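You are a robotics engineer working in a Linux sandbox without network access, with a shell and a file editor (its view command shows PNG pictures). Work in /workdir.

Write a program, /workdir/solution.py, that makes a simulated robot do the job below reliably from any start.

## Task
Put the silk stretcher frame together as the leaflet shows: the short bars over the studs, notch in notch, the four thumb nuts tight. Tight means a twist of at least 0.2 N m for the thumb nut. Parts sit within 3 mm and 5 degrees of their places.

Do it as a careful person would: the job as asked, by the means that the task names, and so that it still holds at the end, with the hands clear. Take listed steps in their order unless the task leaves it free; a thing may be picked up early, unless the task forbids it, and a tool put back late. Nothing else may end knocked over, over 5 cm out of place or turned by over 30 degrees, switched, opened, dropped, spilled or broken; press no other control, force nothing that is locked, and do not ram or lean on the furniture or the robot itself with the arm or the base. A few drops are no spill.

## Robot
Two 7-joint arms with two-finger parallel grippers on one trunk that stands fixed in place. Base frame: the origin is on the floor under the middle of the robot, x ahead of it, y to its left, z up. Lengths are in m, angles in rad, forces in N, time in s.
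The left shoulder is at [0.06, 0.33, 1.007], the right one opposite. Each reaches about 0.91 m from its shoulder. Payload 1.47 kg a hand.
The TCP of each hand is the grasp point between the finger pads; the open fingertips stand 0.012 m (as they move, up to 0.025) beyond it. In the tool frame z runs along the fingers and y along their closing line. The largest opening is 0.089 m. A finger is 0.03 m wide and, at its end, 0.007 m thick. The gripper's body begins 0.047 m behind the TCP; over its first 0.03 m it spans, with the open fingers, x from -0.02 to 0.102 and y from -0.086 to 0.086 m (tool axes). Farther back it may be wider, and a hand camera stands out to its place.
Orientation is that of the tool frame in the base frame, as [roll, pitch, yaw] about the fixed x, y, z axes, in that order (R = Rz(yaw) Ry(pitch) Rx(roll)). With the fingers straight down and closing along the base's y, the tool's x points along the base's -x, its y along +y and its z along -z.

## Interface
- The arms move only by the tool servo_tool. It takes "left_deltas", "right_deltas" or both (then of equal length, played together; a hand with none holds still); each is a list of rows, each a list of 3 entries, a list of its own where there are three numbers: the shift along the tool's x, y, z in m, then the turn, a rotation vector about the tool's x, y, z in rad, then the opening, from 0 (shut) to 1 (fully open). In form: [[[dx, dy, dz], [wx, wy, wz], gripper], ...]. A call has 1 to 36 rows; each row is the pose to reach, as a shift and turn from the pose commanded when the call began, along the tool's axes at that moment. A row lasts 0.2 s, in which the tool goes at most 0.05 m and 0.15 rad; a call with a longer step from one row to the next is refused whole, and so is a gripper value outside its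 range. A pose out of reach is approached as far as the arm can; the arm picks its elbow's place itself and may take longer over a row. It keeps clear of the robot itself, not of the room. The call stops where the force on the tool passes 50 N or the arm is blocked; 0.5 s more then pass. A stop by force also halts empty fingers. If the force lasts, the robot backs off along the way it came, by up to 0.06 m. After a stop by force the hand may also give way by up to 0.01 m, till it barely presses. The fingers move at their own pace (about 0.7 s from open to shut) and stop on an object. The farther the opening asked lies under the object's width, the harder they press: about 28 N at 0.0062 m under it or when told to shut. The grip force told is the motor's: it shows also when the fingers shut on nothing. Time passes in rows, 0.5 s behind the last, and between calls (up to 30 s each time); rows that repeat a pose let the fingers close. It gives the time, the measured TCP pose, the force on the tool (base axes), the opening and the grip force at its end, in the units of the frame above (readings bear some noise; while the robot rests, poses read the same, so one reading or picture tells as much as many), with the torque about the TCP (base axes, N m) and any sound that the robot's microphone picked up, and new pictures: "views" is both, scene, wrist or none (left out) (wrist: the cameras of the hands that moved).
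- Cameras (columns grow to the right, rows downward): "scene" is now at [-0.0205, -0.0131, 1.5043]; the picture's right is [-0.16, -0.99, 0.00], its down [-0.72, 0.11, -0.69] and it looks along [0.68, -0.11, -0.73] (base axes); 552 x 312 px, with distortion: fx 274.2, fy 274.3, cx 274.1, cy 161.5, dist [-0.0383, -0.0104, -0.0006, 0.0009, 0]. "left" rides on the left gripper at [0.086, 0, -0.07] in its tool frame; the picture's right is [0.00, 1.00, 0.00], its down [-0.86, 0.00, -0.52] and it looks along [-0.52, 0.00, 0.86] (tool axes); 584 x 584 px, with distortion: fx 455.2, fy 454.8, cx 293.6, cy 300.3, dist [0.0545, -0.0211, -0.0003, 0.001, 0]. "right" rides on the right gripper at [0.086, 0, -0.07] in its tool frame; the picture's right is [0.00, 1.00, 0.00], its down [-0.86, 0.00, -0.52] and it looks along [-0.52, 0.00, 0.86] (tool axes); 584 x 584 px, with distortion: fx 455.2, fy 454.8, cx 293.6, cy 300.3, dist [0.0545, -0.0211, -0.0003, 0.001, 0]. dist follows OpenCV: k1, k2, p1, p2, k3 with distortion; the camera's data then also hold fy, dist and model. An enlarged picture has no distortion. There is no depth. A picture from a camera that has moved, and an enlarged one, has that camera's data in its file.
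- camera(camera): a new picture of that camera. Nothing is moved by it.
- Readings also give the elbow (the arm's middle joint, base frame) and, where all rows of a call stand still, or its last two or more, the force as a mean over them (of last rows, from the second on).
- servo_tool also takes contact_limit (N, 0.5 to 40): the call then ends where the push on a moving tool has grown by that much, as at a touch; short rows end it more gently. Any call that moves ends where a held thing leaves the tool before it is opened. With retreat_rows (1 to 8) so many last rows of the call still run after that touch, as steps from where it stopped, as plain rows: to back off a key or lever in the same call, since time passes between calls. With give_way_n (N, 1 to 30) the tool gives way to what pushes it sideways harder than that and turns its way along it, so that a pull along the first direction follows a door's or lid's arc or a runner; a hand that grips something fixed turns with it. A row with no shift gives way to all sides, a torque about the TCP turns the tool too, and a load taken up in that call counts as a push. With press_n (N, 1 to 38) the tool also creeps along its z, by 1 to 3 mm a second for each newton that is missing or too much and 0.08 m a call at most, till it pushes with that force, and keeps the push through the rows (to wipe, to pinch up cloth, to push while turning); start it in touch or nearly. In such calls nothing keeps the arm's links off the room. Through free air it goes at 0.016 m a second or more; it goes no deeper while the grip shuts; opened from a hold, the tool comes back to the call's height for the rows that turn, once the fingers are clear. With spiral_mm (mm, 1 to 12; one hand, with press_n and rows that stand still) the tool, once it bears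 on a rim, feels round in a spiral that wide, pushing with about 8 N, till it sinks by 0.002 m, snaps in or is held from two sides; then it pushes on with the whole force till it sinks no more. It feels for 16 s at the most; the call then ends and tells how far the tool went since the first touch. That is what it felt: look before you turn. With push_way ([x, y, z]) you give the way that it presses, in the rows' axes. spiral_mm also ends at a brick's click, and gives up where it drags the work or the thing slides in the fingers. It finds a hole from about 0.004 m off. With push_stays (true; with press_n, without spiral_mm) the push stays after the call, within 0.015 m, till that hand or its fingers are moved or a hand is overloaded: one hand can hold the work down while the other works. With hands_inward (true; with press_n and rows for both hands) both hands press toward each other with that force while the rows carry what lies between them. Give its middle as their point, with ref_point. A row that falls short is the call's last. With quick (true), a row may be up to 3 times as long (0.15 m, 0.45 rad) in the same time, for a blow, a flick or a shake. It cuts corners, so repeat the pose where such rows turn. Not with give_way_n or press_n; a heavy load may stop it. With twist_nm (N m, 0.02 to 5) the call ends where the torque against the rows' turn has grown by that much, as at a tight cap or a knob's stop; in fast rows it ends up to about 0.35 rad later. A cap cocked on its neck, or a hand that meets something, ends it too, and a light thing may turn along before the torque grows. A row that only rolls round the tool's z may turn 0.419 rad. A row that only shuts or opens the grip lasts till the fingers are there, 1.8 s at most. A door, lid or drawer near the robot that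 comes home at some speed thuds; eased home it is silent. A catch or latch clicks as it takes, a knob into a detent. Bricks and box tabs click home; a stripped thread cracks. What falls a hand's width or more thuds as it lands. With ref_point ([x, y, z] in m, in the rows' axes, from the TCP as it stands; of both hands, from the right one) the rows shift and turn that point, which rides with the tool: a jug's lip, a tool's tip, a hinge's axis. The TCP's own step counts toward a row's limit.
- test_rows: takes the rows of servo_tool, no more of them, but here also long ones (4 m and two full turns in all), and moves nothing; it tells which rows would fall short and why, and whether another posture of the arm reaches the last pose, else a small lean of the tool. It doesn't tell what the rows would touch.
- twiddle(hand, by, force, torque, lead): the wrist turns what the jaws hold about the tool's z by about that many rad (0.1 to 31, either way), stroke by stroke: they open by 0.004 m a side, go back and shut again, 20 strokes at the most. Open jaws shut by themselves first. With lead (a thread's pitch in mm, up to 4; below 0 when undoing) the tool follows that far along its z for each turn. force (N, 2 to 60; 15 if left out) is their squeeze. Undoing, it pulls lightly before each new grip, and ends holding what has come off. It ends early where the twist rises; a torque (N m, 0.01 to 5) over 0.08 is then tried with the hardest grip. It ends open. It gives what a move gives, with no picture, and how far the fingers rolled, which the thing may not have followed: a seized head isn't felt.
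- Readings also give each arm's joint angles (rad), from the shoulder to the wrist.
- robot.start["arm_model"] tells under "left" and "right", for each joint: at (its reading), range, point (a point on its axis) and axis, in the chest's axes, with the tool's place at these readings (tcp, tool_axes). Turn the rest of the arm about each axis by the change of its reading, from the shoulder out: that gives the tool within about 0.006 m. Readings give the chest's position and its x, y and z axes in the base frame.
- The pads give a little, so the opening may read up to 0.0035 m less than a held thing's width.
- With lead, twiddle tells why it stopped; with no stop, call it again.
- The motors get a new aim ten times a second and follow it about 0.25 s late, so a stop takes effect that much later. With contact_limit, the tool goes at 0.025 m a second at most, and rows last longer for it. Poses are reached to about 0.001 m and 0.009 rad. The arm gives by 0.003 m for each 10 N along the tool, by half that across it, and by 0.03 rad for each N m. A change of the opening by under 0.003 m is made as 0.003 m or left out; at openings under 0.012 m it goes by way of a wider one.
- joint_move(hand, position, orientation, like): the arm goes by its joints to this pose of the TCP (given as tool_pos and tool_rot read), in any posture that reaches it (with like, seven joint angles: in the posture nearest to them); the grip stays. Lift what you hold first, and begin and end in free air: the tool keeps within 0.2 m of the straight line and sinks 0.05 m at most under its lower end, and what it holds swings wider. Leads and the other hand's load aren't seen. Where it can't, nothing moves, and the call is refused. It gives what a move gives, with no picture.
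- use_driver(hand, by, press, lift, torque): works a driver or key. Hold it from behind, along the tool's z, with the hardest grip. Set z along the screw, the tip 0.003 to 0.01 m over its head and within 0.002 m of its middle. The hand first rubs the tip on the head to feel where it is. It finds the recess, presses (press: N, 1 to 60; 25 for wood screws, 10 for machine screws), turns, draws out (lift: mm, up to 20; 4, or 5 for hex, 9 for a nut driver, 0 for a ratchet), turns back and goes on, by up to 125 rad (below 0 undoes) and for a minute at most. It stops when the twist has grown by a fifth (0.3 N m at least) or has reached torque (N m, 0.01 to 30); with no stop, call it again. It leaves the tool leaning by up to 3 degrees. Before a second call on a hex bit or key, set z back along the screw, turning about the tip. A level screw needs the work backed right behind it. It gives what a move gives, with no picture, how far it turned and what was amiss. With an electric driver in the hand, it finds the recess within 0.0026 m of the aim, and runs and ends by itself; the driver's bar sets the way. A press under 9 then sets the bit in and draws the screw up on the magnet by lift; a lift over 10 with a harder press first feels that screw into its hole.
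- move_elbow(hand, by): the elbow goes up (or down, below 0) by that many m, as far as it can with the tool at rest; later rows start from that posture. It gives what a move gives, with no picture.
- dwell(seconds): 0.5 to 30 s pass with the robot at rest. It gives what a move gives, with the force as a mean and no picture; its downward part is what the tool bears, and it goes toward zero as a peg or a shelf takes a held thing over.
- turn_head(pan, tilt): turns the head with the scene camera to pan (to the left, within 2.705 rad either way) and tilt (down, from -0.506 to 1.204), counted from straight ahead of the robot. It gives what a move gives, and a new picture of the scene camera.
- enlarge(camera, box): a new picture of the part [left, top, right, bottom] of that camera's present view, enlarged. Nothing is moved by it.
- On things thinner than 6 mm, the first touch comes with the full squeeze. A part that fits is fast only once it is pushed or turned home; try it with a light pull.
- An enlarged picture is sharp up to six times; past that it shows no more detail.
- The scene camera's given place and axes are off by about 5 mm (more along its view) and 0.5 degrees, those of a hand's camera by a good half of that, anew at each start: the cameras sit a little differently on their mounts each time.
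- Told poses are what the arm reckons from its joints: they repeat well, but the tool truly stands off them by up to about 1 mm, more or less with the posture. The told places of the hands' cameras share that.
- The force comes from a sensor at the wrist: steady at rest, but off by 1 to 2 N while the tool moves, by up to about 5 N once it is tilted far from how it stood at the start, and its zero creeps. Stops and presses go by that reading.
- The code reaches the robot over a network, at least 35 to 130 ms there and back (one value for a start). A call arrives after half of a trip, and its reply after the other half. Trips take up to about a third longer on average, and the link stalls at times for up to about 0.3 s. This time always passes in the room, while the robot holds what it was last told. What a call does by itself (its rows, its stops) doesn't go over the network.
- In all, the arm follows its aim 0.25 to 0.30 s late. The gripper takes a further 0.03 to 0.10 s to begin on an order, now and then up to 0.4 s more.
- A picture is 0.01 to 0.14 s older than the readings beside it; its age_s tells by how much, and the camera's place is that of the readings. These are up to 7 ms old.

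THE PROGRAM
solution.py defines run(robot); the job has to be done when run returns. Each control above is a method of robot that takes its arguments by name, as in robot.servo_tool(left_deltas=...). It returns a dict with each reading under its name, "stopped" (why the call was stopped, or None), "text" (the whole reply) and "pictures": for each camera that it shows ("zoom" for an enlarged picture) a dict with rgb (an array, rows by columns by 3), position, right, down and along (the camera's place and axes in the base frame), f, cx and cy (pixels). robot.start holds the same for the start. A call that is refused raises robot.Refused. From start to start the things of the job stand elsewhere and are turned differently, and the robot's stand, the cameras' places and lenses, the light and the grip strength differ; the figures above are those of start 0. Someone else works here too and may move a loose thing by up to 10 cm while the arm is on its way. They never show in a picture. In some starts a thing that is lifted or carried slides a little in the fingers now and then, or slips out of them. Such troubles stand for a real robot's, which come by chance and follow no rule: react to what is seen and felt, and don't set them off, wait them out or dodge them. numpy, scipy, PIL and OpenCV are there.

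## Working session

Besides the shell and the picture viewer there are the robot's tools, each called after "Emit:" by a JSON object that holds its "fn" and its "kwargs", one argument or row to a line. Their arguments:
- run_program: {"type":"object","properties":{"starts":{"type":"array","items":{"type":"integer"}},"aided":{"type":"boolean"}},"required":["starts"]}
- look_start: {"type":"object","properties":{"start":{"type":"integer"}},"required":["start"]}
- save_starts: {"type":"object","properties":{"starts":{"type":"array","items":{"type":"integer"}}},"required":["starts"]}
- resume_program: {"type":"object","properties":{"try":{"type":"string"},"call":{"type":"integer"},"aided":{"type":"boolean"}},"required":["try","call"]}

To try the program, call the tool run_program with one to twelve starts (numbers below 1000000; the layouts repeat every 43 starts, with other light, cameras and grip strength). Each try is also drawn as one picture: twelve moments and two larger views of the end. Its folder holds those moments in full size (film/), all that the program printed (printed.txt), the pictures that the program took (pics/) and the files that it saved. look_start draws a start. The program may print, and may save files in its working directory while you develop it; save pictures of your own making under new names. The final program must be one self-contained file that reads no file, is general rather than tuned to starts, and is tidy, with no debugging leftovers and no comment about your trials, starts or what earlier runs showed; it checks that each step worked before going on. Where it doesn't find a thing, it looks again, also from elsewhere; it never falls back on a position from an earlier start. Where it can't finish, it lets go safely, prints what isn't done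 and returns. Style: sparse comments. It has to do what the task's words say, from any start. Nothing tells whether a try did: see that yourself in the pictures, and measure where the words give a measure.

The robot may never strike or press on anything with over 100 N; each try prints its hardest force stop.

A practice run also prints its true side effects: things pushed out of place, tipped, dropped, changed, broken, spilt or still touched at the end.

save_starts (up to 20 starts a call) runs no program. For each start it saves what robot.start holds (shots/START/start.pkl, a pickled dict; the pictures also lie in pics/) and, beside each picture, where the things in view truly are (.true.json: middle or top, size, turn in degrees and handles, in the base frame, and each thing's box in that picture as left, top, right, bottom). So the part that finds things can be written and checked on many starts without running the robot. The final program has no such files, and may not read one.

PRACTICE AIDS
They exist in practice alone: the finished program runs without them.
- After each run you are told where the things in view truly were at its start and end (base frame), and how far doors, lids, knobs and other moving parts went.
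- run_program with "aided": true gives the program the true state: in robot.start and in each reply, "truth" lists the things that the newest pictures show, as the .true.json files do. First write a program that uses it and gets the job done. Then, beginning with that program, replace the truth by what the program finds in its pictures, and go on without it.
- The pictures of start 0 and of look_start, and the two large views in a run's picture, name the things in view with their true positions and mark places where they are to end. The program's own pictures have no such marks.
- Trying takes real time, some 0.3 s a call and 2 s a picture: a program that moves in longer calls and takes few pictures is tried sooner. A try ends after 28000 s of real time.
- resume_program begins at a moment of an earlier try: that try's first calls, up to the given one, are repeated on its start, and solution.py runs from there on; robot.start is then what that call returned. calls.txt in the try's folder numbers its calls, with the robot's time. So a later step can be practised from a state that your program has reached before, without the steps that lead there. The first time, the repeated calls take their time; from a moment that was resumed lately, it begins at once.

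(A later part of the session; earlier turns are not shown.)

```bash
cd /workdir && ls -la . src dev runs | head -80 && cat src/a_head.py src/c_arm.py
```

```text
.:
total 40
drwxr-xr-x  8 agent agent 4096 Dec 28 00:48 .
drwxr-xr-x 22 root  root  4096 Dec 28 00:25 ..
drwxr-xr-x  2 agent agent 4096 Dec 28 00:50 dev
drwxr-xr-x  2 agent agent 4096 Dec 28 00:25 pics
drwxr-xr-x 14 agent agent 4096 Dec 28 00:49 runs
drwxr-xr-x 45 agent agent 4096 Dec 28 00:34 shots
-rw-r--r--  1 agent agent 6228 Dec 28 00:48 solution.py
drwxr-xr-x  2 agent agent 4096 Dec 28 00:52 src
drwxr-xr-x  3 agent agent 4096 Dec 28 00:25 start0

dev:
total 13000
drwxr-xr-x 2 agent agent    4096 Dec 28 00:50 .
drwxr-xr-x 8 agent agent    4096 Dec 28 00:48 ..
-rw-r--r-- 1 agent agent    1415 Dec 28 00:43 cam.py
-rw-r--r-- 1 agent agent    1308 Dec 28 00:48 e1.py
-rw-r--r-- 1 agent agent 1246234 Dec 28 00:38 leaf.png
-rw-r--r-- 1 agent agent    2003 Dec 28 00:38 lib0.py
-rw-r--r-- 1 agent agent 1491927 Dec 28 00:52 m.png
-rw-r--r-- 1 agent agent     587 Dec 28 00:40 mont.py
-rw-r--r-- 1 agent agent   29093 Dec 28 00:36 ov.txt
-rw-r--r-- 1 agent agent 3003633 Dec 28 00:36 ov0.png
-rw-r--r-- 1 agent agent 2880063 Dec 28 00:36 ov1.png
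-rw-r--r-- 1 agent agent 2875437 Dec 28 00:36 ov2.png
-rw-r--r-- 1 agent agent 1727584 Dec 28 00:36 ov3.png
-rw-r--r-- 1 agent agent     865 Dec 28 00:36 overview.py
-rw-r--r-- 1 agent agent     665 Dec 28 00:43 t1.py
-rw-r--r-- 1 agent agent    1714 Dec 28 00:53 t2.py

runs:
total 56
drwxr-xr-x 14 agent agent 4096 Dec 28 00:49 .
drwxr-xr-x  8 agent agent 4096 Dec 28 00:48 ..
drwxr-xr-x  4 agent agent 4096 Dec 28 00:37 004_start33
drwxr-xr-x  4 agent agent 4096 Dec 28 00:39 005_start0
drwxr-xr-x  4 agent agent 4096 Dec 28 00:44 006_start0
drwxr-xr-x  4 agent agent 4096 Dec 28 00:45 007_start0
drwxr-xr-x  4 agent agent 4096 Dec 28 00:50 008_start0
drwxr-xr-x  4 agent agent 4096 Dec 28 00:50 008_start10
drwxr-xr-x  4 agent agent 4096 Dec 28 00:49 008_start2
drwxr-xr-x  4 agent agent 4096 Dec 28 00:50 008_start20
drwxr-xr-x  4 agent agent 4096 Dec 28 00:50 008_start28
drwxr-xr-x  4 agent agent 4096 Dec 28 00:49 008_start31
drwxr-xr-x  4 agent agent 4096 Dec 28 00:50 008_start33
drwxr-xr-x  4 agent agent 4096 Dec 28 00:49 008_start34

src:
total 36
drwxr-xr-x 2 agent agent  4096 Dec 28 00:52 .
drwxr-xr-x 8 agent agent  4096 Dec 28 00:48 ..
-rw-r--r-- 1 agent agent  1671 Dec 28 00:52 a_head.py
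-rw-r--r-- 1 agent agent 19156 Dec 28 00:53 b_vision.py
-rw-r--r-- 1 agent agent  3331 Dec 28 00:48 c_arm.py
"""Assembles the silk stretcher frame: two long bars, two short bars, four thumb nuts."""
import itertools

import cv2
import numpy as np
from scipy import ndimage
from scipy.spatial.transform import Rotation

# Parts (m). A part's frame lies under its middle, with x along a bar.
HALF_LENGTH = {"long": 0.15, "short": 0.10, "nut": 0.0135}
HEIGHT = {"long": 0.018, "short": 0.018, "nut": 0.015}
COUNT = {"long": 2, "short": 2, "nut": 4}
HALF_WIDTH = 0.014
HALF_NOTCH, EDGE_ROUNDING = 0.0145, 0.0002
STUD_AT, STUD_TOP, STUD_RADIUS = 0.115, 0.028, 0.003
HOLE_AT, HOLE_RADIUS = 0.065, 0.0038
NUT_RADIUS, NUT_BORE = 0.0132, 0.00325

BOARD_COLOUR = np.array([160.0, 125.0, 95.0], np.float32)

# Robot
FULL_OPENING = 0.089
WRIST_BACK, WRIST_ASIDE, ARM_LENGTH = 0.247, 0.076, 0.649
CAMERA_AT = np.array([0.086, 0.0, -0.07])
DOWN = np.diag([-1.0, 1.0, -1.0])
UP = np.array([0.0, 0.0, 1.0])


class Setback(Exception):
    """A step did not go as planned; the scene has to be looked at again."""


def turn(vector):
    return Rotation.from_rotvec(vector).as_matrix()


def rot_z(angle):
    return turn([0.0, 0.0, angle])


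def wrap(angle, period=2 * np.pi):
    return (angle + period / 2) % period - period / 2


def heading(angle):
    return np.array([np.cos(angle), np.sin(angle), 0.0])


def tool_axes(yaw, lean=0.0):
    """Fingers down; the camera sits opposite `yaw`, and `lean` tips the hand about its closing line."""
    return rot_z(yaw) @ turn([0.0, lean, 0.0]) @ DOWN


def tip_length(opening):
    """How far the fingertips stand beyond the TCP."""
    return float(np.interp(opening, [0.0, 0.028, 0.04, 0.053, 0.089], [0.0245, 0.0253, 0.0245, 0.0227, 0.0127]))


class Arm:
    def __init__(self, robot, name):
        self.robot, self.name = robot, name
        self.side = 1.0 if name == "left" else -1.0
        self.shoulder = np.array(robot.start["chest position"]) + robot.start["arm_model"][name]["point"][0]
        self.opening = FULL_OPENING
        self.read(robot.start)

    def read(self, reply):
        get = lambda key: np.array(reply[f"{self.name}_{key}"], float)
        self.pos, self.force, self.torque = get("tool_pos"), get("force"), get("torque")
        self.axes = Rotation.from_euler("xyz", get("tool_rot")).as_matrix()
        self.width = float(get("width"))
        self.yaw = np.arctan2(-self.axes[0, 1], self.axes[1, 1])
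        self.lean = np.arctan2(-self.axes[2, 0], -self.axes[2, 2]) * -1
        wrist = self.side * get("joint angles")[6]
        self.yaw = self.unwound(self.pos, self.yaw, wrist)
        return reply

    def bearing(self, pos):
        return np.arctan2(pos[1] - self.shoulder[1], pos[0] - self.shoulder[0])

    def wrist_angle(self, pos, yaw):
        return wrap(yaw - self.bearing(pos) - np.pi)

    def unwound(self, pos, yaw, wrist=0.0):
        """The same yaw, counted so that going straight to it never crosses the last joint's stop."""
        return self.bearing(pos) + np.pi + wrist + wrap(self.wrist_angle(pos, yaw) - wrist)

    def spare_reach(self, pos, yaw=0.0, lean=0.0):
        along = tool_axes(yaw, lean)[:, 2] if lean else -UP
        span = pos - WRIST_BACK * along - self.shoulder
        axial = span @ along
        return ARM_LENGTH - np.hypot(np.sqrt(span @ span - axial ** 2) - WRIST_ASIDE, axial)

    def servo(self, rows, **options):
        options.setdefault("views", "none")
        return self.read(self.robot.servo_tool(**{f"{self.name}_deltas": rows}, **options))

    def row(self, pos, axes):
        shift = self.axes.T @ (pos - self.pos)
        spin = Rotation.from_matrix(self.axes.T @ axes).as_rotvec()
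        return [shift.tolist(), spin.tolist(), float(np.clip(self.opening / FULL_OPENING, 0.0, 1.0))]

    def follow(self, poses, step=0.04, rest=0, **options):
        """Goes through (position, yaw, lean) poses along straight lines."""
        last = np.r_[self.pos, self.yaw, self.lean]
        path = []
        for pos, yaw, lean in poses:
            goal = np.r_[pos, yaw, lean]
            gap = goal - last
            count = int(np.ceil(max(np.linalg.norm(gap[:3]) / step, np.linalg.norm(gap[3:]) / 0.13, 1e-6)))
            path += [last + gap * k / count for k in range(1, count + 1)]
            last = goal
        path += [last] * rest
        while True:
            count = 1
            while count < min(len(path), 36) and abs(path[count][3] - self.yaw) < 2.8:
                count += 1
            batch, path = path[:count], path[count:]
            rows = [self.row(q[:3], tool_axes(q[3], q[4])) for q in batch]
            reply = self.servo(rows, **(dict(options, views="none") if path else options))
            if reply["stopped"] or not path:
                return reply

    def move(self, pos=None, yaw=None, lean=None, **options):
        pos = self.pos if pos is None else np.asarray(pos, float)
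        yaw = self.yaw if yaw is None else self.unwound(pos, yaw)
        return self.follow([(pos, yaw, self.lean if lean is None else lean)], **options)
```

```bash
cd /workdir && cat src/b_vision.py
```

```text
X, Y, Z, YAW, PITCH = range(5)
LIGHT, BRASS, WARM = range(3)


class Part:
    def __init__(self, kind, pos, yaw=0.0, pitch=0.0):
        self.kind, self.state = kind, np.array([*pos, yaw, pitch], float)

    pos = property(lambda self: self.state[:3])
    yaw = property(lambda self: self.state[YAW])
    pitch = property(lambda self: self.state[PITCH])

    def copy(self):
        return Part(self.kind, self.pos, self.yaw, self.pitch)

    def axes(self):
        c, s, cp, sp = np.cos(self.yaw), np.sin(self.yaw), np.cos(self.pitch), np.sin(self.pitch)
        return np.array([[c * cp, -s, c * sp], [s * cp, c, s * sp], [-sp, 0.0, cp]])

    def point(self, along, across=0.0, up=0.0):
        return self.pos + self.axes() @ [along, across, up]

    def distance(self, points):
        """Signed distance of points from the footprint, seen from above."""
        local = (np.asarray(points)[..., :2] - self.pos[:2]) @ rot_z(self.yaw)[:2, :2]
        if self.kind == "nut":
            return np.linalg.norm(local, axis=-1) - HALF_LENGTH["nut"]
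        over = np.abs(local) - [HALF_LENGTH[self.kind], HALF_WIDTH]
        return np.linalg.norm(np.maximum(over, 0), axis=-1) + np.minimum(over.max(-1), 0)

    def rim(self):
        """Points that cover the footprint's outline."""
        if self.kind == "nut":
            local = ring(HALF_LENGTH["nut"], 12)[:, :2]
        else:
            half = HALF_LENGTH[self.kind]
            local = np.array(list(itertools.product(np.arange(-half, half + 1e-6, 0.01), (-HALF_WIDTH, 0, HALF_WIDTH))))
        return self.pos[:2] + local @ rot_z(self.yaw)[:2, :2].T


def ring(radius, count):
    angle = np.arange(count) * 2 * np.pi / count
    return radius * np.c_[np.cos(angle), np.sin(angle), np.zeros(count)]


class View:
    """A picture with its camera. `mount` corrects the told place (3) and axes (3) of the camera."""

    def __init__(self, picture, mount):
        self.told_eye = np.array(picture["position"], float)
        self.told_axes = Rotation.from_matrix(np.column_stack([picture[k] for k in ("right", "down", "along")])).as_matrix()
        self.focal = np.array([picture["f"], picture.get("fy", picture["f"])])
        self.centre = np.array([picture["cx"], picture["cy"]])
        self.dist = np.array(picture.get("dist", np.zeros(5)), float)
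        self.mount = mount
        rgb = cv2.GaussianBlur(np.asarray(picture["rgb"], np.float32), (0, 0), 0.7)
        red, green, blue = np.moveaxis(rgb, -1, 0)
        brown = (red > 1.08 * green) & (green > 1.05 * blue) & (green > 50) & (green < 1.75 * blue)
        if brown.mean() > 0.02:
            rgb *= BOARD_COLOUR / np.median(rgb[brown & (green <= np.percentile(green[brown], 80))], axis=0)
        red, green, blue = np.moveaxis(rgb, -1, 0)
        self.layers = np.dstack([(red + green) / 2, 1.5 * (green - blue), 600 * (red - blue) / (red + green + blue + 30)])
        black = ((rgb.max(-1) < 95) & (red - blue < 16)).astype(np.uint8)
        labels, _ = ndimage.label(cv2.morphologyEx(black, cv2.MORPH_OPEN, np.ones((5, 5))))
        fingers = np.isin(labels, np.setdiff1d(labels[-1], [0]))
        self.clear = 1 - cv2.dilate(fingers.astype(np.float32), np.ones((11, 11)))

    def camera(self):
        return self.told_eye + self.told_axes @ self.mount[:3], self.told_axes @ turn(self.mount[3:])

    def project(self, points):
        eye, axes = self.camera()
        local = (points - eye) @ axes
        depth = np.maximum(local[..., 2], 1e-3)
        x, y = local[..., 0] / depth, local[..., 1] / depth
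        k1, k2, p1, p2, k3 = self.dist
        r2 = np.minimum(x * x + y * y, 2.0)
        gain = 1 + r2 * (k1 + r2 * (k2 + r2 * k3))
        bent = np.stack([x * gain + 2 * p1 * x * y + p2 * (r2 + 2 * x * x),
                         y * gain + p1 * (r2 + 2 * y * y) + 2 * p2 * x * y], -1)
        return bent * self.focal + self.centre

    def sees(self, points, others=()):
        """Which points lie in the picture, behind neither a finger nor one of the other parts."""
        seen = sample(self.clear, self.project(points)) > 0.99
        eye = self.camera()[0]
        for other in others:
            top = other.pos[2] + HEIGHT[other.kind]
            for level in (top, top - 0.007, top - 0.014):
                ratio = (level - eye[2]) / (points[..., 2:] - eye[2])
                seen &= (points[..., 2] > level + 0.003) | (other.distance(eye + ratio * (points - eye)) > 0.002)
        return seen


def sample(image, pixels):
    """Bilinear samples at an array of (column, row); zero outside the image."""
    flat = np.clip(pixels, -10, 1e4).astype(np.float32).reshape(-1, pixels.shape[-2], 2)
    return cv2.remap(image, flat, None, cv2.INTER_LINEAR).reshape(pixels.shape[:-1] + image.shape[2:])


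def outline(kind, eye):
    """Edge points of a part seen from `eye`, both in its own frame.

    Rows hold the point, the way from bright to dark, the edge's tangent, the layers that show it and its group.
    """
    rows = []

    def add(points, darker, group, layers=(LIGHT, LIGHT), tangent=None):
        darker = np.broadcast_to(darker, points.shape)
        tangent = np.cross(UP, darker) if tangent is None else np.broadcast_to(tangent, points.shape)
        rows.append(np.c_[points, darker, tangent, np.tile([*layers, group], (len(points), 1))])

    def line(start, end, darker, group, count):
        points = np.linspace([*start, top], [*end, top], count)
        # A narrow strip of side face blurs into the top edge, so its lower edge is used then.
        strip = (eye - points) @ darker * top / max(eye[2], 0.03)
        points[(strip > 0) & (strip < 0.0015), 2] = 0.0
        add(points, darker, group)

    top = HEIGHT.get(kind)
    half = HALF_WIDTH - EDGE_ROUNDING
    if kind == "nut":
        add(ring(NUT_RADIUS, 48) + top * UP, ring(1, 48), 0, (BRASS, LIGHT))
        add(ring(NUT_BORE, 20) + top * UP, -ring(1, 20), 1, (BRASS, LIGHT))
    for group, sign in enumerate((1, -1) if kind in ("long", "short") else ()):
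        ahead, aside = np.array([sign, 0, 0]), np.array([0, sign, 0])
        end = sign * (HALF_LENGTH[kind] - EDGE_ROUNDING)
        line((-0.096, sign * half), (0.096, sign * half), aside, group, 49)
        line((end, -0.011), (end, 0.011), ahead, 2 + group, 12)
        if kind == "short":
            add(ring(HOLE_RADIUS, 20) + [sign * HOLE_AT, 0, top], -ring(1, 20), 4 + group)
            continue
        for way in (1, -1):
            wall = sign * (STUD_AT - way * (HALF_NOTCH + EDGE_ROUNDING))
            add(np.linspace([wall, -0.011, top], [wall, 0.011, top], 8), way * ahead, 2 + group)
            line((sign * 0.133, way * half), (sign * 0.147, way * half), way * aside * sign, 2 + group, 6)
    for group, along in enumerate({"long": (STUD_AT, -STUD_AT), "stud": (0.0,)}.get(kind, ())):
        foot = np.array([along, 0.0, 0.0])
        away = np.arctan2(*(foot - eye)[1::-1])
        for way in (1, -1):
            flank = heading(away + way * np.pi / 2)
            add(foot + STUD_RADIUS * flank + np.outer(np.linspace(0.021, 0.026, 5), UP), -flank, 4 + group, (WARM, WARM), UP)
        cap = np.array([heading(away + angle) for angle in np.linspace(-1.1, 1.1, 9)])
        add(foot + STUD_RADIUS * cap + (STUD_TOP - 0.001) * UP, -cap, 4 + group, (WARM, WARM))
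    return np.vstack(rows)


class Edges:
    """The visible edge points of a part in one view, and where the picture shows them."""

    def __init__(self, part, view, others=()):
        self.part, self.view = part, view
        axes = part.axes()
        rows = outline(part.kind, (view.camera()[0] - part.pos) @ axes)
        rows = rows[view.sees(part.pos + rows[:, :3] @ axes.T, others)]
        self.local, self.layers, self.group = rows[:, :3], rows[:, 9:11].astype(int), rows[:, 11].astype(int)
        points = part.pos + self.local @ axes.T
        self.pixels = view.project(points)
        darker, tangent = (view.project(points + 1e-4 * rows[:, k:k + 3] @ axes.T) - self.pixels for k in (3, 6))
        normal = tangent[:, ::-1] * [1, -1] / (np.linalg.norm(tangent, axis=1, keepdims=True) + 1e-12)
        self.scale = np.abs((darker * normal).sum(1)) / 1e-4 + 1e-6
        self.normal = normal * np.sign((darker * normal).sum(1))[:, None]
        self.found = np.zeros(len(rows), bool)
        self.sigma = np.hypot(0.35, 0.00012 * self.scale)

    def predicted(self):
        return self.view.project(self.part.pos + self.local @ self.part.axes().T)

    def drop(self, pixels, reach):
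        """How much darker it gets across the edge at `pixels` (..., point, 2), over `reach` pixels each way."""
        gap = self.normal * reach[:, None]
        fall = sample(self.view.layers, pixels - gap) - sample(self.view.layers, pixels + gap)
        index = np.arange(len(self.local))
        fall = np.maximum(fall[..., index, self.layers[:, 0]], fall[..., index, self.layers[:, 1]])
        return fall * (sample(self.view.clear, pixels) > 0.99)

    def snap(self, span):
        """Moves each point to the strongest edge within `span` metres."""
        if not len(self.local):
            return self
        steps = np.linspace(-1, 1, 25)
        reach = np.maximum(span * self.scale, 2.0)
        offsets = steps[:, None] * reach
        fall = self.drop(self.pixels + offsets[..., None] * self.normal, np.clip(0.0004 * self.scale, 1.0, 2.0))
        best = np.argmax(fall * (1 - 0.3 * steps[:, None] ** 2), axis=0)
        index = np.arange(len(best))
        peak = fall[best, index]
        weight = np.maximum(fall - 0.6 * peak, 0) * (np.abs(offsets - offsets[best, index]) < 2.5)
        self.pixels = self.pixels + self.normal * ((weight * offsets).sum(0) / (weight.sum(0) + 1e-9))[:, None]
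        self.found = (peak > 7) & (best > 0) & (best < len(steps) - 1)
        return self

    def misfit(self):
        return ((self.predicted() - self.pixels) * self.normal).sum(1) / self.sigma

    def support(self, *groups):
        """Share of the visible points (of these groups) that the picture bears out; None if too few are in view."""
        chosen = np.isin(self.group, groups) if groups else np.ones(len(self.group), bool)
        if chosen.sum() < 8:
            return None
        return float((self.found & (np.abs(self.misfit()) < 3.0))[chosen].mean())


def adjust(matches, knobs, rounds=4):
    """Robust least squares. A knob is ([(array, index), ...], spread of its prior)."""
    def shift(slots, amount):
        for array, index in slots:
            array[index] += amount

    def residuals():
        return np.concatenate([m.misfit()[m.found] for m in matches])

    prior = np.array([spread for _, spread in knobs]) ** -2.0
    moved = np.zeros(len(knobs))
    for _ in range(rounds):
        base = residuals()
        if len(base) < 6:
            return
        columns = []
        for slots, _ in knobs:
            shift(slots, 1e-5)
            columns.append((residuals() - base) / 1e-5)
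            shift(slots, -1e-5)
        slope = np.array(columns)
        weight = 1 / (1 + (base / max(1.5, 1.5 * np.median(np.abs(base)))) ** 2)
        step = -np.linalg.solve((slope * weight) @ slope.T + np.diag(prior), (slope * weight) @ base + prior * moved)
        moved += step
        for (slots, _), amount in zip(knobs, step):
            shift(slots, amount)


def search(part, view, reach, others=()):
    """Moves the part to the best of a grid of poses; `reach` maps a coordinate to (half range, step)."""
    edges = Edges(part, view, others)
    if len(edges.local) < 12:
        return
    slopes = []
    for index in reach:
        part.state[index] += 1e-5
        slopes.append((edges.predicted() - edges.pixels) / 1e-5)
        part.state[index] -= 1e-5
    grid = np.array(list(itertools.product(*[np.arange(-round(half / step), round(half / step) + 1) * step
                                             for half, step in reach.values()])))
    pixels = edges.pixels + np.tensordot(grid, np.array(slopes), 1)
    fall = edges.drop(pixels, np.maximum(0.0011 * edges.scale, 1.3))
    score = np.clip(fall, -10, 45) @ np.where(edges.group < 2, 1.0, 2.0)
    part.state[list(reach)] += grid[np.argmax(score)]


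def locate(guess, view, reach=0.006, others=(), free=()):
    """Fits a part near `guess` to a view. Gives its Edges, whose part holds the fitted pose."""
    part = guess.copy()
    is_bar = part.kind in ("long", "short")
    if reach:
        grid = {X: (reach, 0.0012), Y: (reach, 0.0012)}
        if is_bar:
            grid[YAW] = (min(6 * reach, 0.06), 0.012)
        search(part, view, grid, others)
    knobs = [([(part.state, index)], 0.003 if index <= Z else 0.03) for index in (X, Y, *((YAW,) if is_bar else ()), *free)]
    for span in (0.002, 0.0012, 0.0008):
        edges = Edges(part, view, others).snap(span)
        adjust([edges], knobs, 2)
    return edges


class Grid:
    """The bench seen from above: rows run along x, columns along y."""
    STEP = 0.002
    xs, ys = np.arange(0.2, 0.9, STEP), np.arange(-0.75, 0.7, STEP)
    points = np.stack(np.meshgrid(xs, ys, indexing="ij"), -1)

    @classmethod
    def cells(cls, points):
        return ((np.asarray(points)[..., :2] - cls.points[0, 0]) / cls.STEP)[..., ::-1]

    @classmethod
    def flatten(cls, view, level):
        """The view's layers on the plane at `level`, and how sharply each cell is seen (0 where it is not)."""
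        points = np.dstack([cls.points, np.full(cls.points.shape[:2], level)])
        pixels = view.project(points)
        eye = view.camera()[0]
        sharpness = (eye[2] - level) / np.linalg.norm(points - eye, axis=-1) ** 3
        return sample(view.layers, pixels), sharpness * (sample(view.clear, pixels) > 0.99)

    @classmethod
    def mosaic(cls, views, level):
        layers, sharpness = zip(*[cls.flatten(view, level) for view in views])
        best = np.argmax(sharpness, axis=0)
        merged = np.take_along_axis(np.array(layers), best[None, ..., None], 0)[0]
        return merged * (np.max(sharpness, axis=0) > 0)[..., None]


def is_wood(layers):
    return (layers[..., WARM] > 60) & (layers[..., LIGHT] > 40)


def find_board(views, level):
    """Mask of the bare brown strip that the parts lie on."""
    votes = np.zeros((2,) + Grid.points.shape[:2])
    for view in views:
        layers, sharpness = Grid.flatten(view, level)
        votes[0] += sharpness * is_wood(layers)
        votes[1] += sharpness
    mask = ndimage.binary_opening(votes[0] > 0.4 * votes[1], iterations=3)
    labels, count = ndimage.label(mask)
    if not count:
        return mask
    return ndimage.binary_fill_holes(labels == 1 + np.argmax(np.bincount(labels.ravel())[1:]))


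def peaks(score, floor, apart, limit):
    top = (score == ndimage.maximum_filter(score, apart)) & (score > floor)
    cells = np.argwhere(top)
    return cells[np.argsort(-score[top])[:limit]]


def bar_candidates(light, near, level):
    """Places where a bright ridge of a bar's width runs for 0.2 m."""
    rows, columns = light.shape
    size = int(np.hypot(rows, columns)) + 1
    best, best_yaw = np.zeros_like(light), np.zeros_like(light)
    for degrees in range(0, 180, 3):
        warp = cv2.getRotationMatrix2D((columns / 2, rows / 2), degrees, 1.0)
        warp[:, 2] += [(size - columns) / 2, (size - rows) / 2]
        turned = cv2.warpAffine(light, warp, (size, size))
        inner = np.minimum(*(np.roll(cv2.blur(turned, (3, 5)), k, 0) for k in (3, -3)))
        outer = np.maximum(*(np.roll(cv2.blur(turned, (3, 3)), k, 0) for k in (10, -10)))
        ridge = np.clip(inner - outer, 0, 35)
        beyond = cv2.blur(ridge, (9, 1))
        score = cv2.blur(ridge, (99, 1)) - 0.1 * (np.roll(beyond, 56, 1) + np.roll(beyond, -56, 1))
        score = cv2.warpAffine(score, warp, (columns, rows), flags=cv2.INTER_LINEAR | cv2.WARP_INVERSE_MAP)
        best_yaw[score > best] = np.pi / 2 - np.radians(degrees)
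        best = np.maximum(best, score)
    return [([*Grid.points[i, j], level], best_yaw[i, j]) for i, j in peaks(best * near, 14, 13, 14)]


def nut_candidates(layers, near, level):
    """Places of a yellow or glaring disc with a darker bore."""
    radius = np.hypot(*np.mgrid[-11:12, -11:12]) * Grid.STEP
    mean = lambda image, low, high: cv2.filter2D(image, -1, ((radius >= low) & (radius < high)) / np.sum((radius >= low) & (radius < high)))
    score = np.zeros(layers.shape[:2], np.float32)
    for layer in (BRASS, LIGHT):
        image = np.ascontiguousarray(layers[..., layer])
        disc = mean(image, 0.005, 0.012)
        score = np.maximum(score, np.minimum(disc - mean(image, 0.015, 0.021), disc - mean(image, 0, 0.0025)))
    return [[*Grid.points[i, j], level] for i, j in peaks(score * near, 18, 9, 14)]


def credibility(edges):
    """0 to 1: how well the fit shows a part of just this kind."""
    shares = [edges.support(group) for group in range(2 if edges.part.kind == "nut" else 6)]
    seen = [share for share in shares if share is not None]
    if len(seen) < max(2, len(shares) - 3):
        return 0.0
    return float(np.mean(seen) * min(1.0, 0.3 + 1.5 * min(seen)) * (len(seen) / len(shares)) ** 0.25)


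def best_fit(guess, views, reach, others=()):
    """The fit in the most telling of the views."""
    ranked = sorted(views, key=lambda view: -np.sqrt(Edges(guess, view).scale).sum())[:2]
    return max((locate(guess, view, reach, others) for view in ranked), key=credibility)


def find_parts(views, board, level):
    """All upright parts on the board, the most credible first."""
    near = ndimage.binary_dilation(board, iterations=3)
    light = np.ascontiguousarray(Grid.mosaic(views, level + HEIGHT["long"])[..., LIGHT])
    fits = [best_fit(Part(kind, pos, yaw), views, 0.006)
            for pos, yaw in bar_candidates(light, near, level) for kind in ("long", "short")]
    for view in views:
        layers, sharpness = Grid.flatten(view, level + HEIGHT["nut"])
        fits += [locate(Part("nut", pos), view, 0.003) for pos in nut_candidates(layers, near & (sharpness > 0), level)]
    return sorted(fits, key=lambda e: -credibility(e) - 1e-5 * e.scale.mean())


def calibrate(parts, views):
    """Fits the views' common camera mount, the parts and their common height. Gives the matches used."""
    mount = views[0].mount
    knobs = [([(mount, index)], 0.004 if index < 3 else 0.006) for index in range(6)]
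    matches = [locate(part, view, 0.008, free=(Z,)) for part in parts for view in views]
    owners = [part for part in parts for _ in views]
    pairs = [(m, part) for m, part in zip(matches, owners) if credibility(m) > 0.55]
    parts = [part for part in parts if any(owner is part for _, owner in pairs)]
    if not parts:
        return []
    for match, part in pairs:
        match.part = part
    knobs += [([(part.state, index)], 0.02 if index < Z else 0.1) for part in parts for index in (X, Y, YAW)]
    knobs.append(([(part.state, Z) for part in parts], 0.02))
    matches = [match for match, _ in pairs]
    adjust(matches, knobs, 8)
    for span in (0.0012, 0.0008):
        matches = [Edges(m.part, m.view).snap(span) for m in matches]
        adjust(matches, knobs, 3)
    return matches
```

```bash
cd /workdir && cat dev/e1.py dev/t2.py dev/mont.py; cat dev/ov.txt | head -60
```

```text
import pickle
def run(robot):
    np.set_printoptions(precision=3, suppress=True, linewidth=200)
    L, R = Arm(robot, "left"), Arm(robot, "right")
    log = []
    def go(a, p, yaw, lean=0.0, tag=None):
        r = a.move(p, yaw, lean, rest=1, views="wrist" if tag else "none")
        print(a.name, tag, np.array(p), "err", (a.pos - p) * 1e3, "yaw", round(a.yaw, 2), "lean", round(a.lean, 2), np.array(r[a.name + "_joint angles"]), "model", round(a.side * a.wrist_angle(a.pos, a.yaw), 2), "spare", round(a.spare_reach(a.pos, a.yaw, a.lean), 3), r["stopped"], r["time_s"])
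        if tag: log.append((tag, a.name, r["pictures"][a.name], r["truth"], a.pos, a.axes))
    th = robot.start["truth"]
    xe = max(t["centre"][0] for t in th if t["name"] == "long frame bar") - 0.23
    x = xe + 0.07
    go(L, [x, 0.30, 1.15], 0.45, tag="survey")
    go(R, [x, -0.30, 1.15], -0.45, tag="survey")
    go(R, [x, -0.12, 1.15], 0.0, tag="survey")
    go(R, [0.32, -0.45, 1.15], -1.2)
    go(L, [x, 0.10, 1.15], 0.0, tag="survey")
    go(L, [0.32, 0.45, 1.15], 1.2)
    c = np.array([xe + 0.15, -0.2, 1.02])
    for yaw in (-0.6, -1.57, np.pi, 1.57):
        go(R, c, yaw, tag="cal")
    go(R, c, np.pi, 0.5, tag="cal")
    go(R, c - [0.05, 0, 0.04], np.pi, 0.0, tag="cal")
    pickle.dump(log, open("log.pkl", "wb"))
import sys,pickle,time,json
exec(open('src/a_head.py').read()+open('src/b_vision.py').read())
np.set_printoptions(precision=1,suppress=True,linewidth=200)
from collections import defaultdict
res=defaultdict(list)
for s in (0,2,10,20,28,31,33,34):
    log=pickle.load(open(f'runs/008_start{s}/log.pkl','rb'))
    truth=list({(t['name'],tuple(t['centre'])):t for l in log[4:] for t in l[3] if 'leaf' not in t['name']}.values())
    for sel in ((4,5,6,7,8,9),(5,6,7),(4,5,8)):
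        mount=np.zeros(6)
        views=[View(log[i][2],mount) for i in sel]
        parts=[Part('nut' if 'nut' in t['name'] else t['name'].split()[0],t['centre'][:2]+[0.9],np.radians(t['yaw'])) for t in truth]
        p0=[p.copy() for p in parts]
        t0=time.time()
        ms=calibrate(parts,views)
        r=np.concatenate([(m.misfit()*m.sigma/m.scale)[m.found] for m in ms])
        used=[(p,q) for p,q in zip(parts,p0) if any(m.part is p for m in ms)]
        print(s,len(sel),f'{time.time()-t0:.1f}s n={len(ms)}',mount*1e3,'z %.4f'%ms[0].part.pos[2],'mad %.2f'%(np.median(np.abs(r))*1e3),'err',np.mean([p.pos[:2]-q.pos[:2] for p,q in used],0)*1e3, np.std([p.pos[:2]-q.pos[:2] for p,q in used],0)*1e3)
        if len(sel)==6:
            for m in ms:
                rr=m.misfit()*m.sigma/m.scale*1e3
                for g in set(m.group):
                    k=(m.group==g)
                    if (k&m.found).sum()>4: res[m.part.kind,g//2 if m.part.kind!='nut' else g].append((np.median(rr[k&m.found]),m.support(g) or np.nan))
for k in sorted(res):
    a=np.array(res[k]); print(k,len(a),'model-minus-seen outward mm: mean %.2f sd %.2f'%(a[:,0].mean(),a[:,0].std()),'support %.2f min %.2f'%(np.nanmean(a[:,1]),np.nanmin(a[:,1])))
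import sys, cv2, numpy as np
out, cols, size = sys.argv[1], int(sys.argv[2]), int(sys.argv[3])
ims=[]
for f in sys.argv[4:]:
    im=cv2.imread(f); h,w=im.shape[:2]; s=size/max(h,w)
    im=cv2.resize(im,(int(w*s),int(h*s)),interpolation=cv2.INTER_AREA)
    cv2.putText(im,f.split('/')[-1][:-4],(4,16),0,0.5,(0,0,255),1)
    ims.append(im)
H=max(i.shape[0] for i in ims)
ims=[cv2.copyMakeBorder(i,0,H-i.shape[0],0,size-i.shape[1],0) for i in ims]
while len(ims)%cols: ims.append(np.zeros_like(ims[0]))
cv2.imwrite(out,np.vstack([np.hstack(ims[i:i+cols]) for i in range(0,len(ims),cols)]))
0 chest [0.0001, 0.0, 1.007] L [0.3859, 0.0664, 1.1859] R [0.3072, -0.2433, 1.2322] head [-0.159, 0.812]
     long frame bar [0.54, -0.13, 0.914] [0.3, 0.028, 0.028] -85.0 0
     long frame bar [0.602, -0.151, 0.914] [0.3, 0.028, 0.028] 89.0 0
     short frame bar [0.45, 0.046, 0.909] [0.2, 0.028, 0.018] 99.0 0
     short frame bar [0.573, -0.389, 0.909] [0.2, 0.028, 0.018] -11.0 0
     thumb nut [0.414, -0.169, 0.907] [0.027, 0.027, 0.015] 41.0 0
     thumb nut [0.458, -0.314, 0.907] [0.027, 0.027, 0.015] -18.0 0
     thumb nut [0.474, -0.163, 0.907] [0.027, 0.027, 0.015] -163.0 0
     thumb nut [0.577, -0.462, 0.907] [0.027, 0.027, 0.015] -180.0 0
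1 chest [0.0001, 0.0, 1.007] L [0.3599, 0.154, 1.2296] R [0.3574, -0.1606, 1.2151] head [-0.049, 0.754]
     long frame bar [0.613, -0.085, 0.914] [0.3, 0.028, 0.028] -87.0 0
     long frame bar [0.686, -0.105, 0.914] [0.3, 0.028, 0.028] -95.0 0
     short frame bar [0.617, 0.207, 0.909] [0.2, 0.028, 0.018] 108.0 0
     short frame bar [0.644, -0.324, 0.909] [0.2, 0.028, 0.018] 2.0 0
     thumb nut [0.5, 0.174, 0.907] [0.027, 0.027, 0.015] -137.0 0
     thumb nut [0.517, 0.035, 0.907] [0.027, 0.027, 0.015] 10.0 0
     thumb nut [0.539, -0.043, 0.907] [0.027, 0.027, 0.015] -19.0 0
     thumb nut [0.542, -0.384, 0.907] [0.027, 0.027, 0.015] 165.0 0
2 chest [-0.0001, 0.0, 1.0072] L [0.3244, 0.2194, 1.1616] R [0.3798, -0.0951, 1.2164] head [-0.052, 0.888]
     frame leaflet [0.699, -0.2, 1.02] [0.36, 0.171, 0.228] -90.0 0
     long frame bar [0.45, -0.162, 0.914] [0.3, 0.028, 0.028] -93.0 0
     long frame bar [0.537, -0.117, 0.914] [0.3, 0.028, 0.028] -83.0 0
     short frame bar [0.335, -0.187, 0.909] [0.2, 0.028, 0.018] -93.0 0
     short frame bar [0.459, 0.075, 0.909] [0.2, 0.028, 0.018] 6.0 0
     thumb nut [0.339, 0.139, 0.907] [0.027, 0.027, 0.015] -6.0 0
     thumb nut [0.348, 0.236, 0.907] [0.027, 0.027, 0.015] 67.0 0
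     thumb nut [0.39, -0.174, 0.907] [0.027, 0.027, 0.015] -81.0 0
     thumb nut [0.575, -0.369, 0.907] [0.027, 0.027, 0.015] -174.0 0
3 chest [0.0001, 0.0001, 1.007] L [0.3686, 0.1312, 1.1475] R [0.3437, -0.1881, 1.1615] head [-0.105, 0.775]
     long frame bar [0.587, -0.176, 0.914] [0.3, 0.028, 0.028] -89.0 0
     long frame bar [0.658, -0.218, 0.914] [0.3, 0.028, 0.028] -85.0 0
     short frame bar [0.517, 0.118, 0.909] [0.2, 0.028, 0.018] -75.0 0
     short frame bar [0.641, -0.452, 0.909] [0.2, 0.028, 0.018] 22.0 0
     thumb nut [0.485, -0.331, 0.907] [0.027, 0.027, 0.015] 133.0 0
     thumb nut [0.493, -0.106, 0.907] [0.027, 0.027, 0.015] -16.0 0
     thumb nut [0.496, -0.232, 0.907] [0.027, 0.027, 0.015] 80.0 0
     thumb nut [0.667, 0.002, 0.907] [0.027, 0.027, 0.015] 70.0 0
4 chest [-0.0001, -0.0, 1.0068] L [0.3631, 0.1482, 1.1391] R [0.3269, -0.2155, 1.167] head [-0.267, 0.853]
     frame leaflet [0.699, -0.25, 1.02] [0.36, 0.171, 0.228] -90.0 0
     long frame bar [0.408, -0.193, 0.914] [0.3, 0.028, 0.028] 111.0 0
     long frame bar [0.515, -0.18, 0.914] [0.3, 0.028, 0.028] -90.0 0
     short frame bar [0.479, -0.434, 0.909] [0.2, 0.028, 0.018] 24.0 0
     short frame bar [0.545, 0.132, 0.909] [0.2, 0.028, 0.018] 88.0 0
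     thumb nut [0.316, -0.419, 0.907] [0.027, 0.027, 0.015] -73.0 0
     thumb nut [0.321, -0.475, 0.907] [0.027, 0.027, 0.015] -37.0 0
     thumb nut [0.421, 0.081, 0.907] [0.027, 0.027, 0.015] 9.0 0
     thumb nut [0.559, -0.071, 0.907] [0.027, 0.027, 0.015] 1.0 0
5 chest [-0.0001, -0.0001, 1.007] L [0.3543, 0.1665, 1.2092] R [0.3478, -0.1796, 1.2435] head [-0.531, 1.012]
     long frame bar [0.427, -0.199, 0.914] [0.3, 0.028, 0.028] 91.0 0
     long frame bar [0.535, -0.172, 0.914] [0.3, 0.028, 0.028] -81.0 0
     short frame bar [0.475, -0.406, 0.909] [0.2, 0.028, 0.018] -9.0 0
     short frame bar [0.517, 0.016, 0.909] [0.2, 0.028, 0.018] 5.0 0
     thumb nut [0.45, -0.475, 0.907] [0.027, 0.027, 0.015] -8.0 0
     thumb nut [0.478, 0.105, 0.907] [0.027, 0.027, 0.015] 112.0 0
     thumb nut [0.542, -0.475, 0.907] [0.027, 0.027, 0.015] -107.0 0
     thumb nut [0.579, 0.111, 0.907] [0.027, 0.027, 0.015] 99.0 0
6 chest [0.0003, -0.0001, 1.007] L [0.3717, 0.1213, 1.1463] R [0.3719, -0.1228, 1.2433] head [-0.03, 0.871]
     frame leaflet [0.699, -0.1, 1.02] [0.36, 0.171, 0.228] -90.0 0
     long frame bar [0.466, -0.018, 0.914] [0.3, 0.028, 0.028] -92.0 0
     long frame bar [0.544, 0.014, 0.914] [0.3, 0.028, 0.028] 87.0 0
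```

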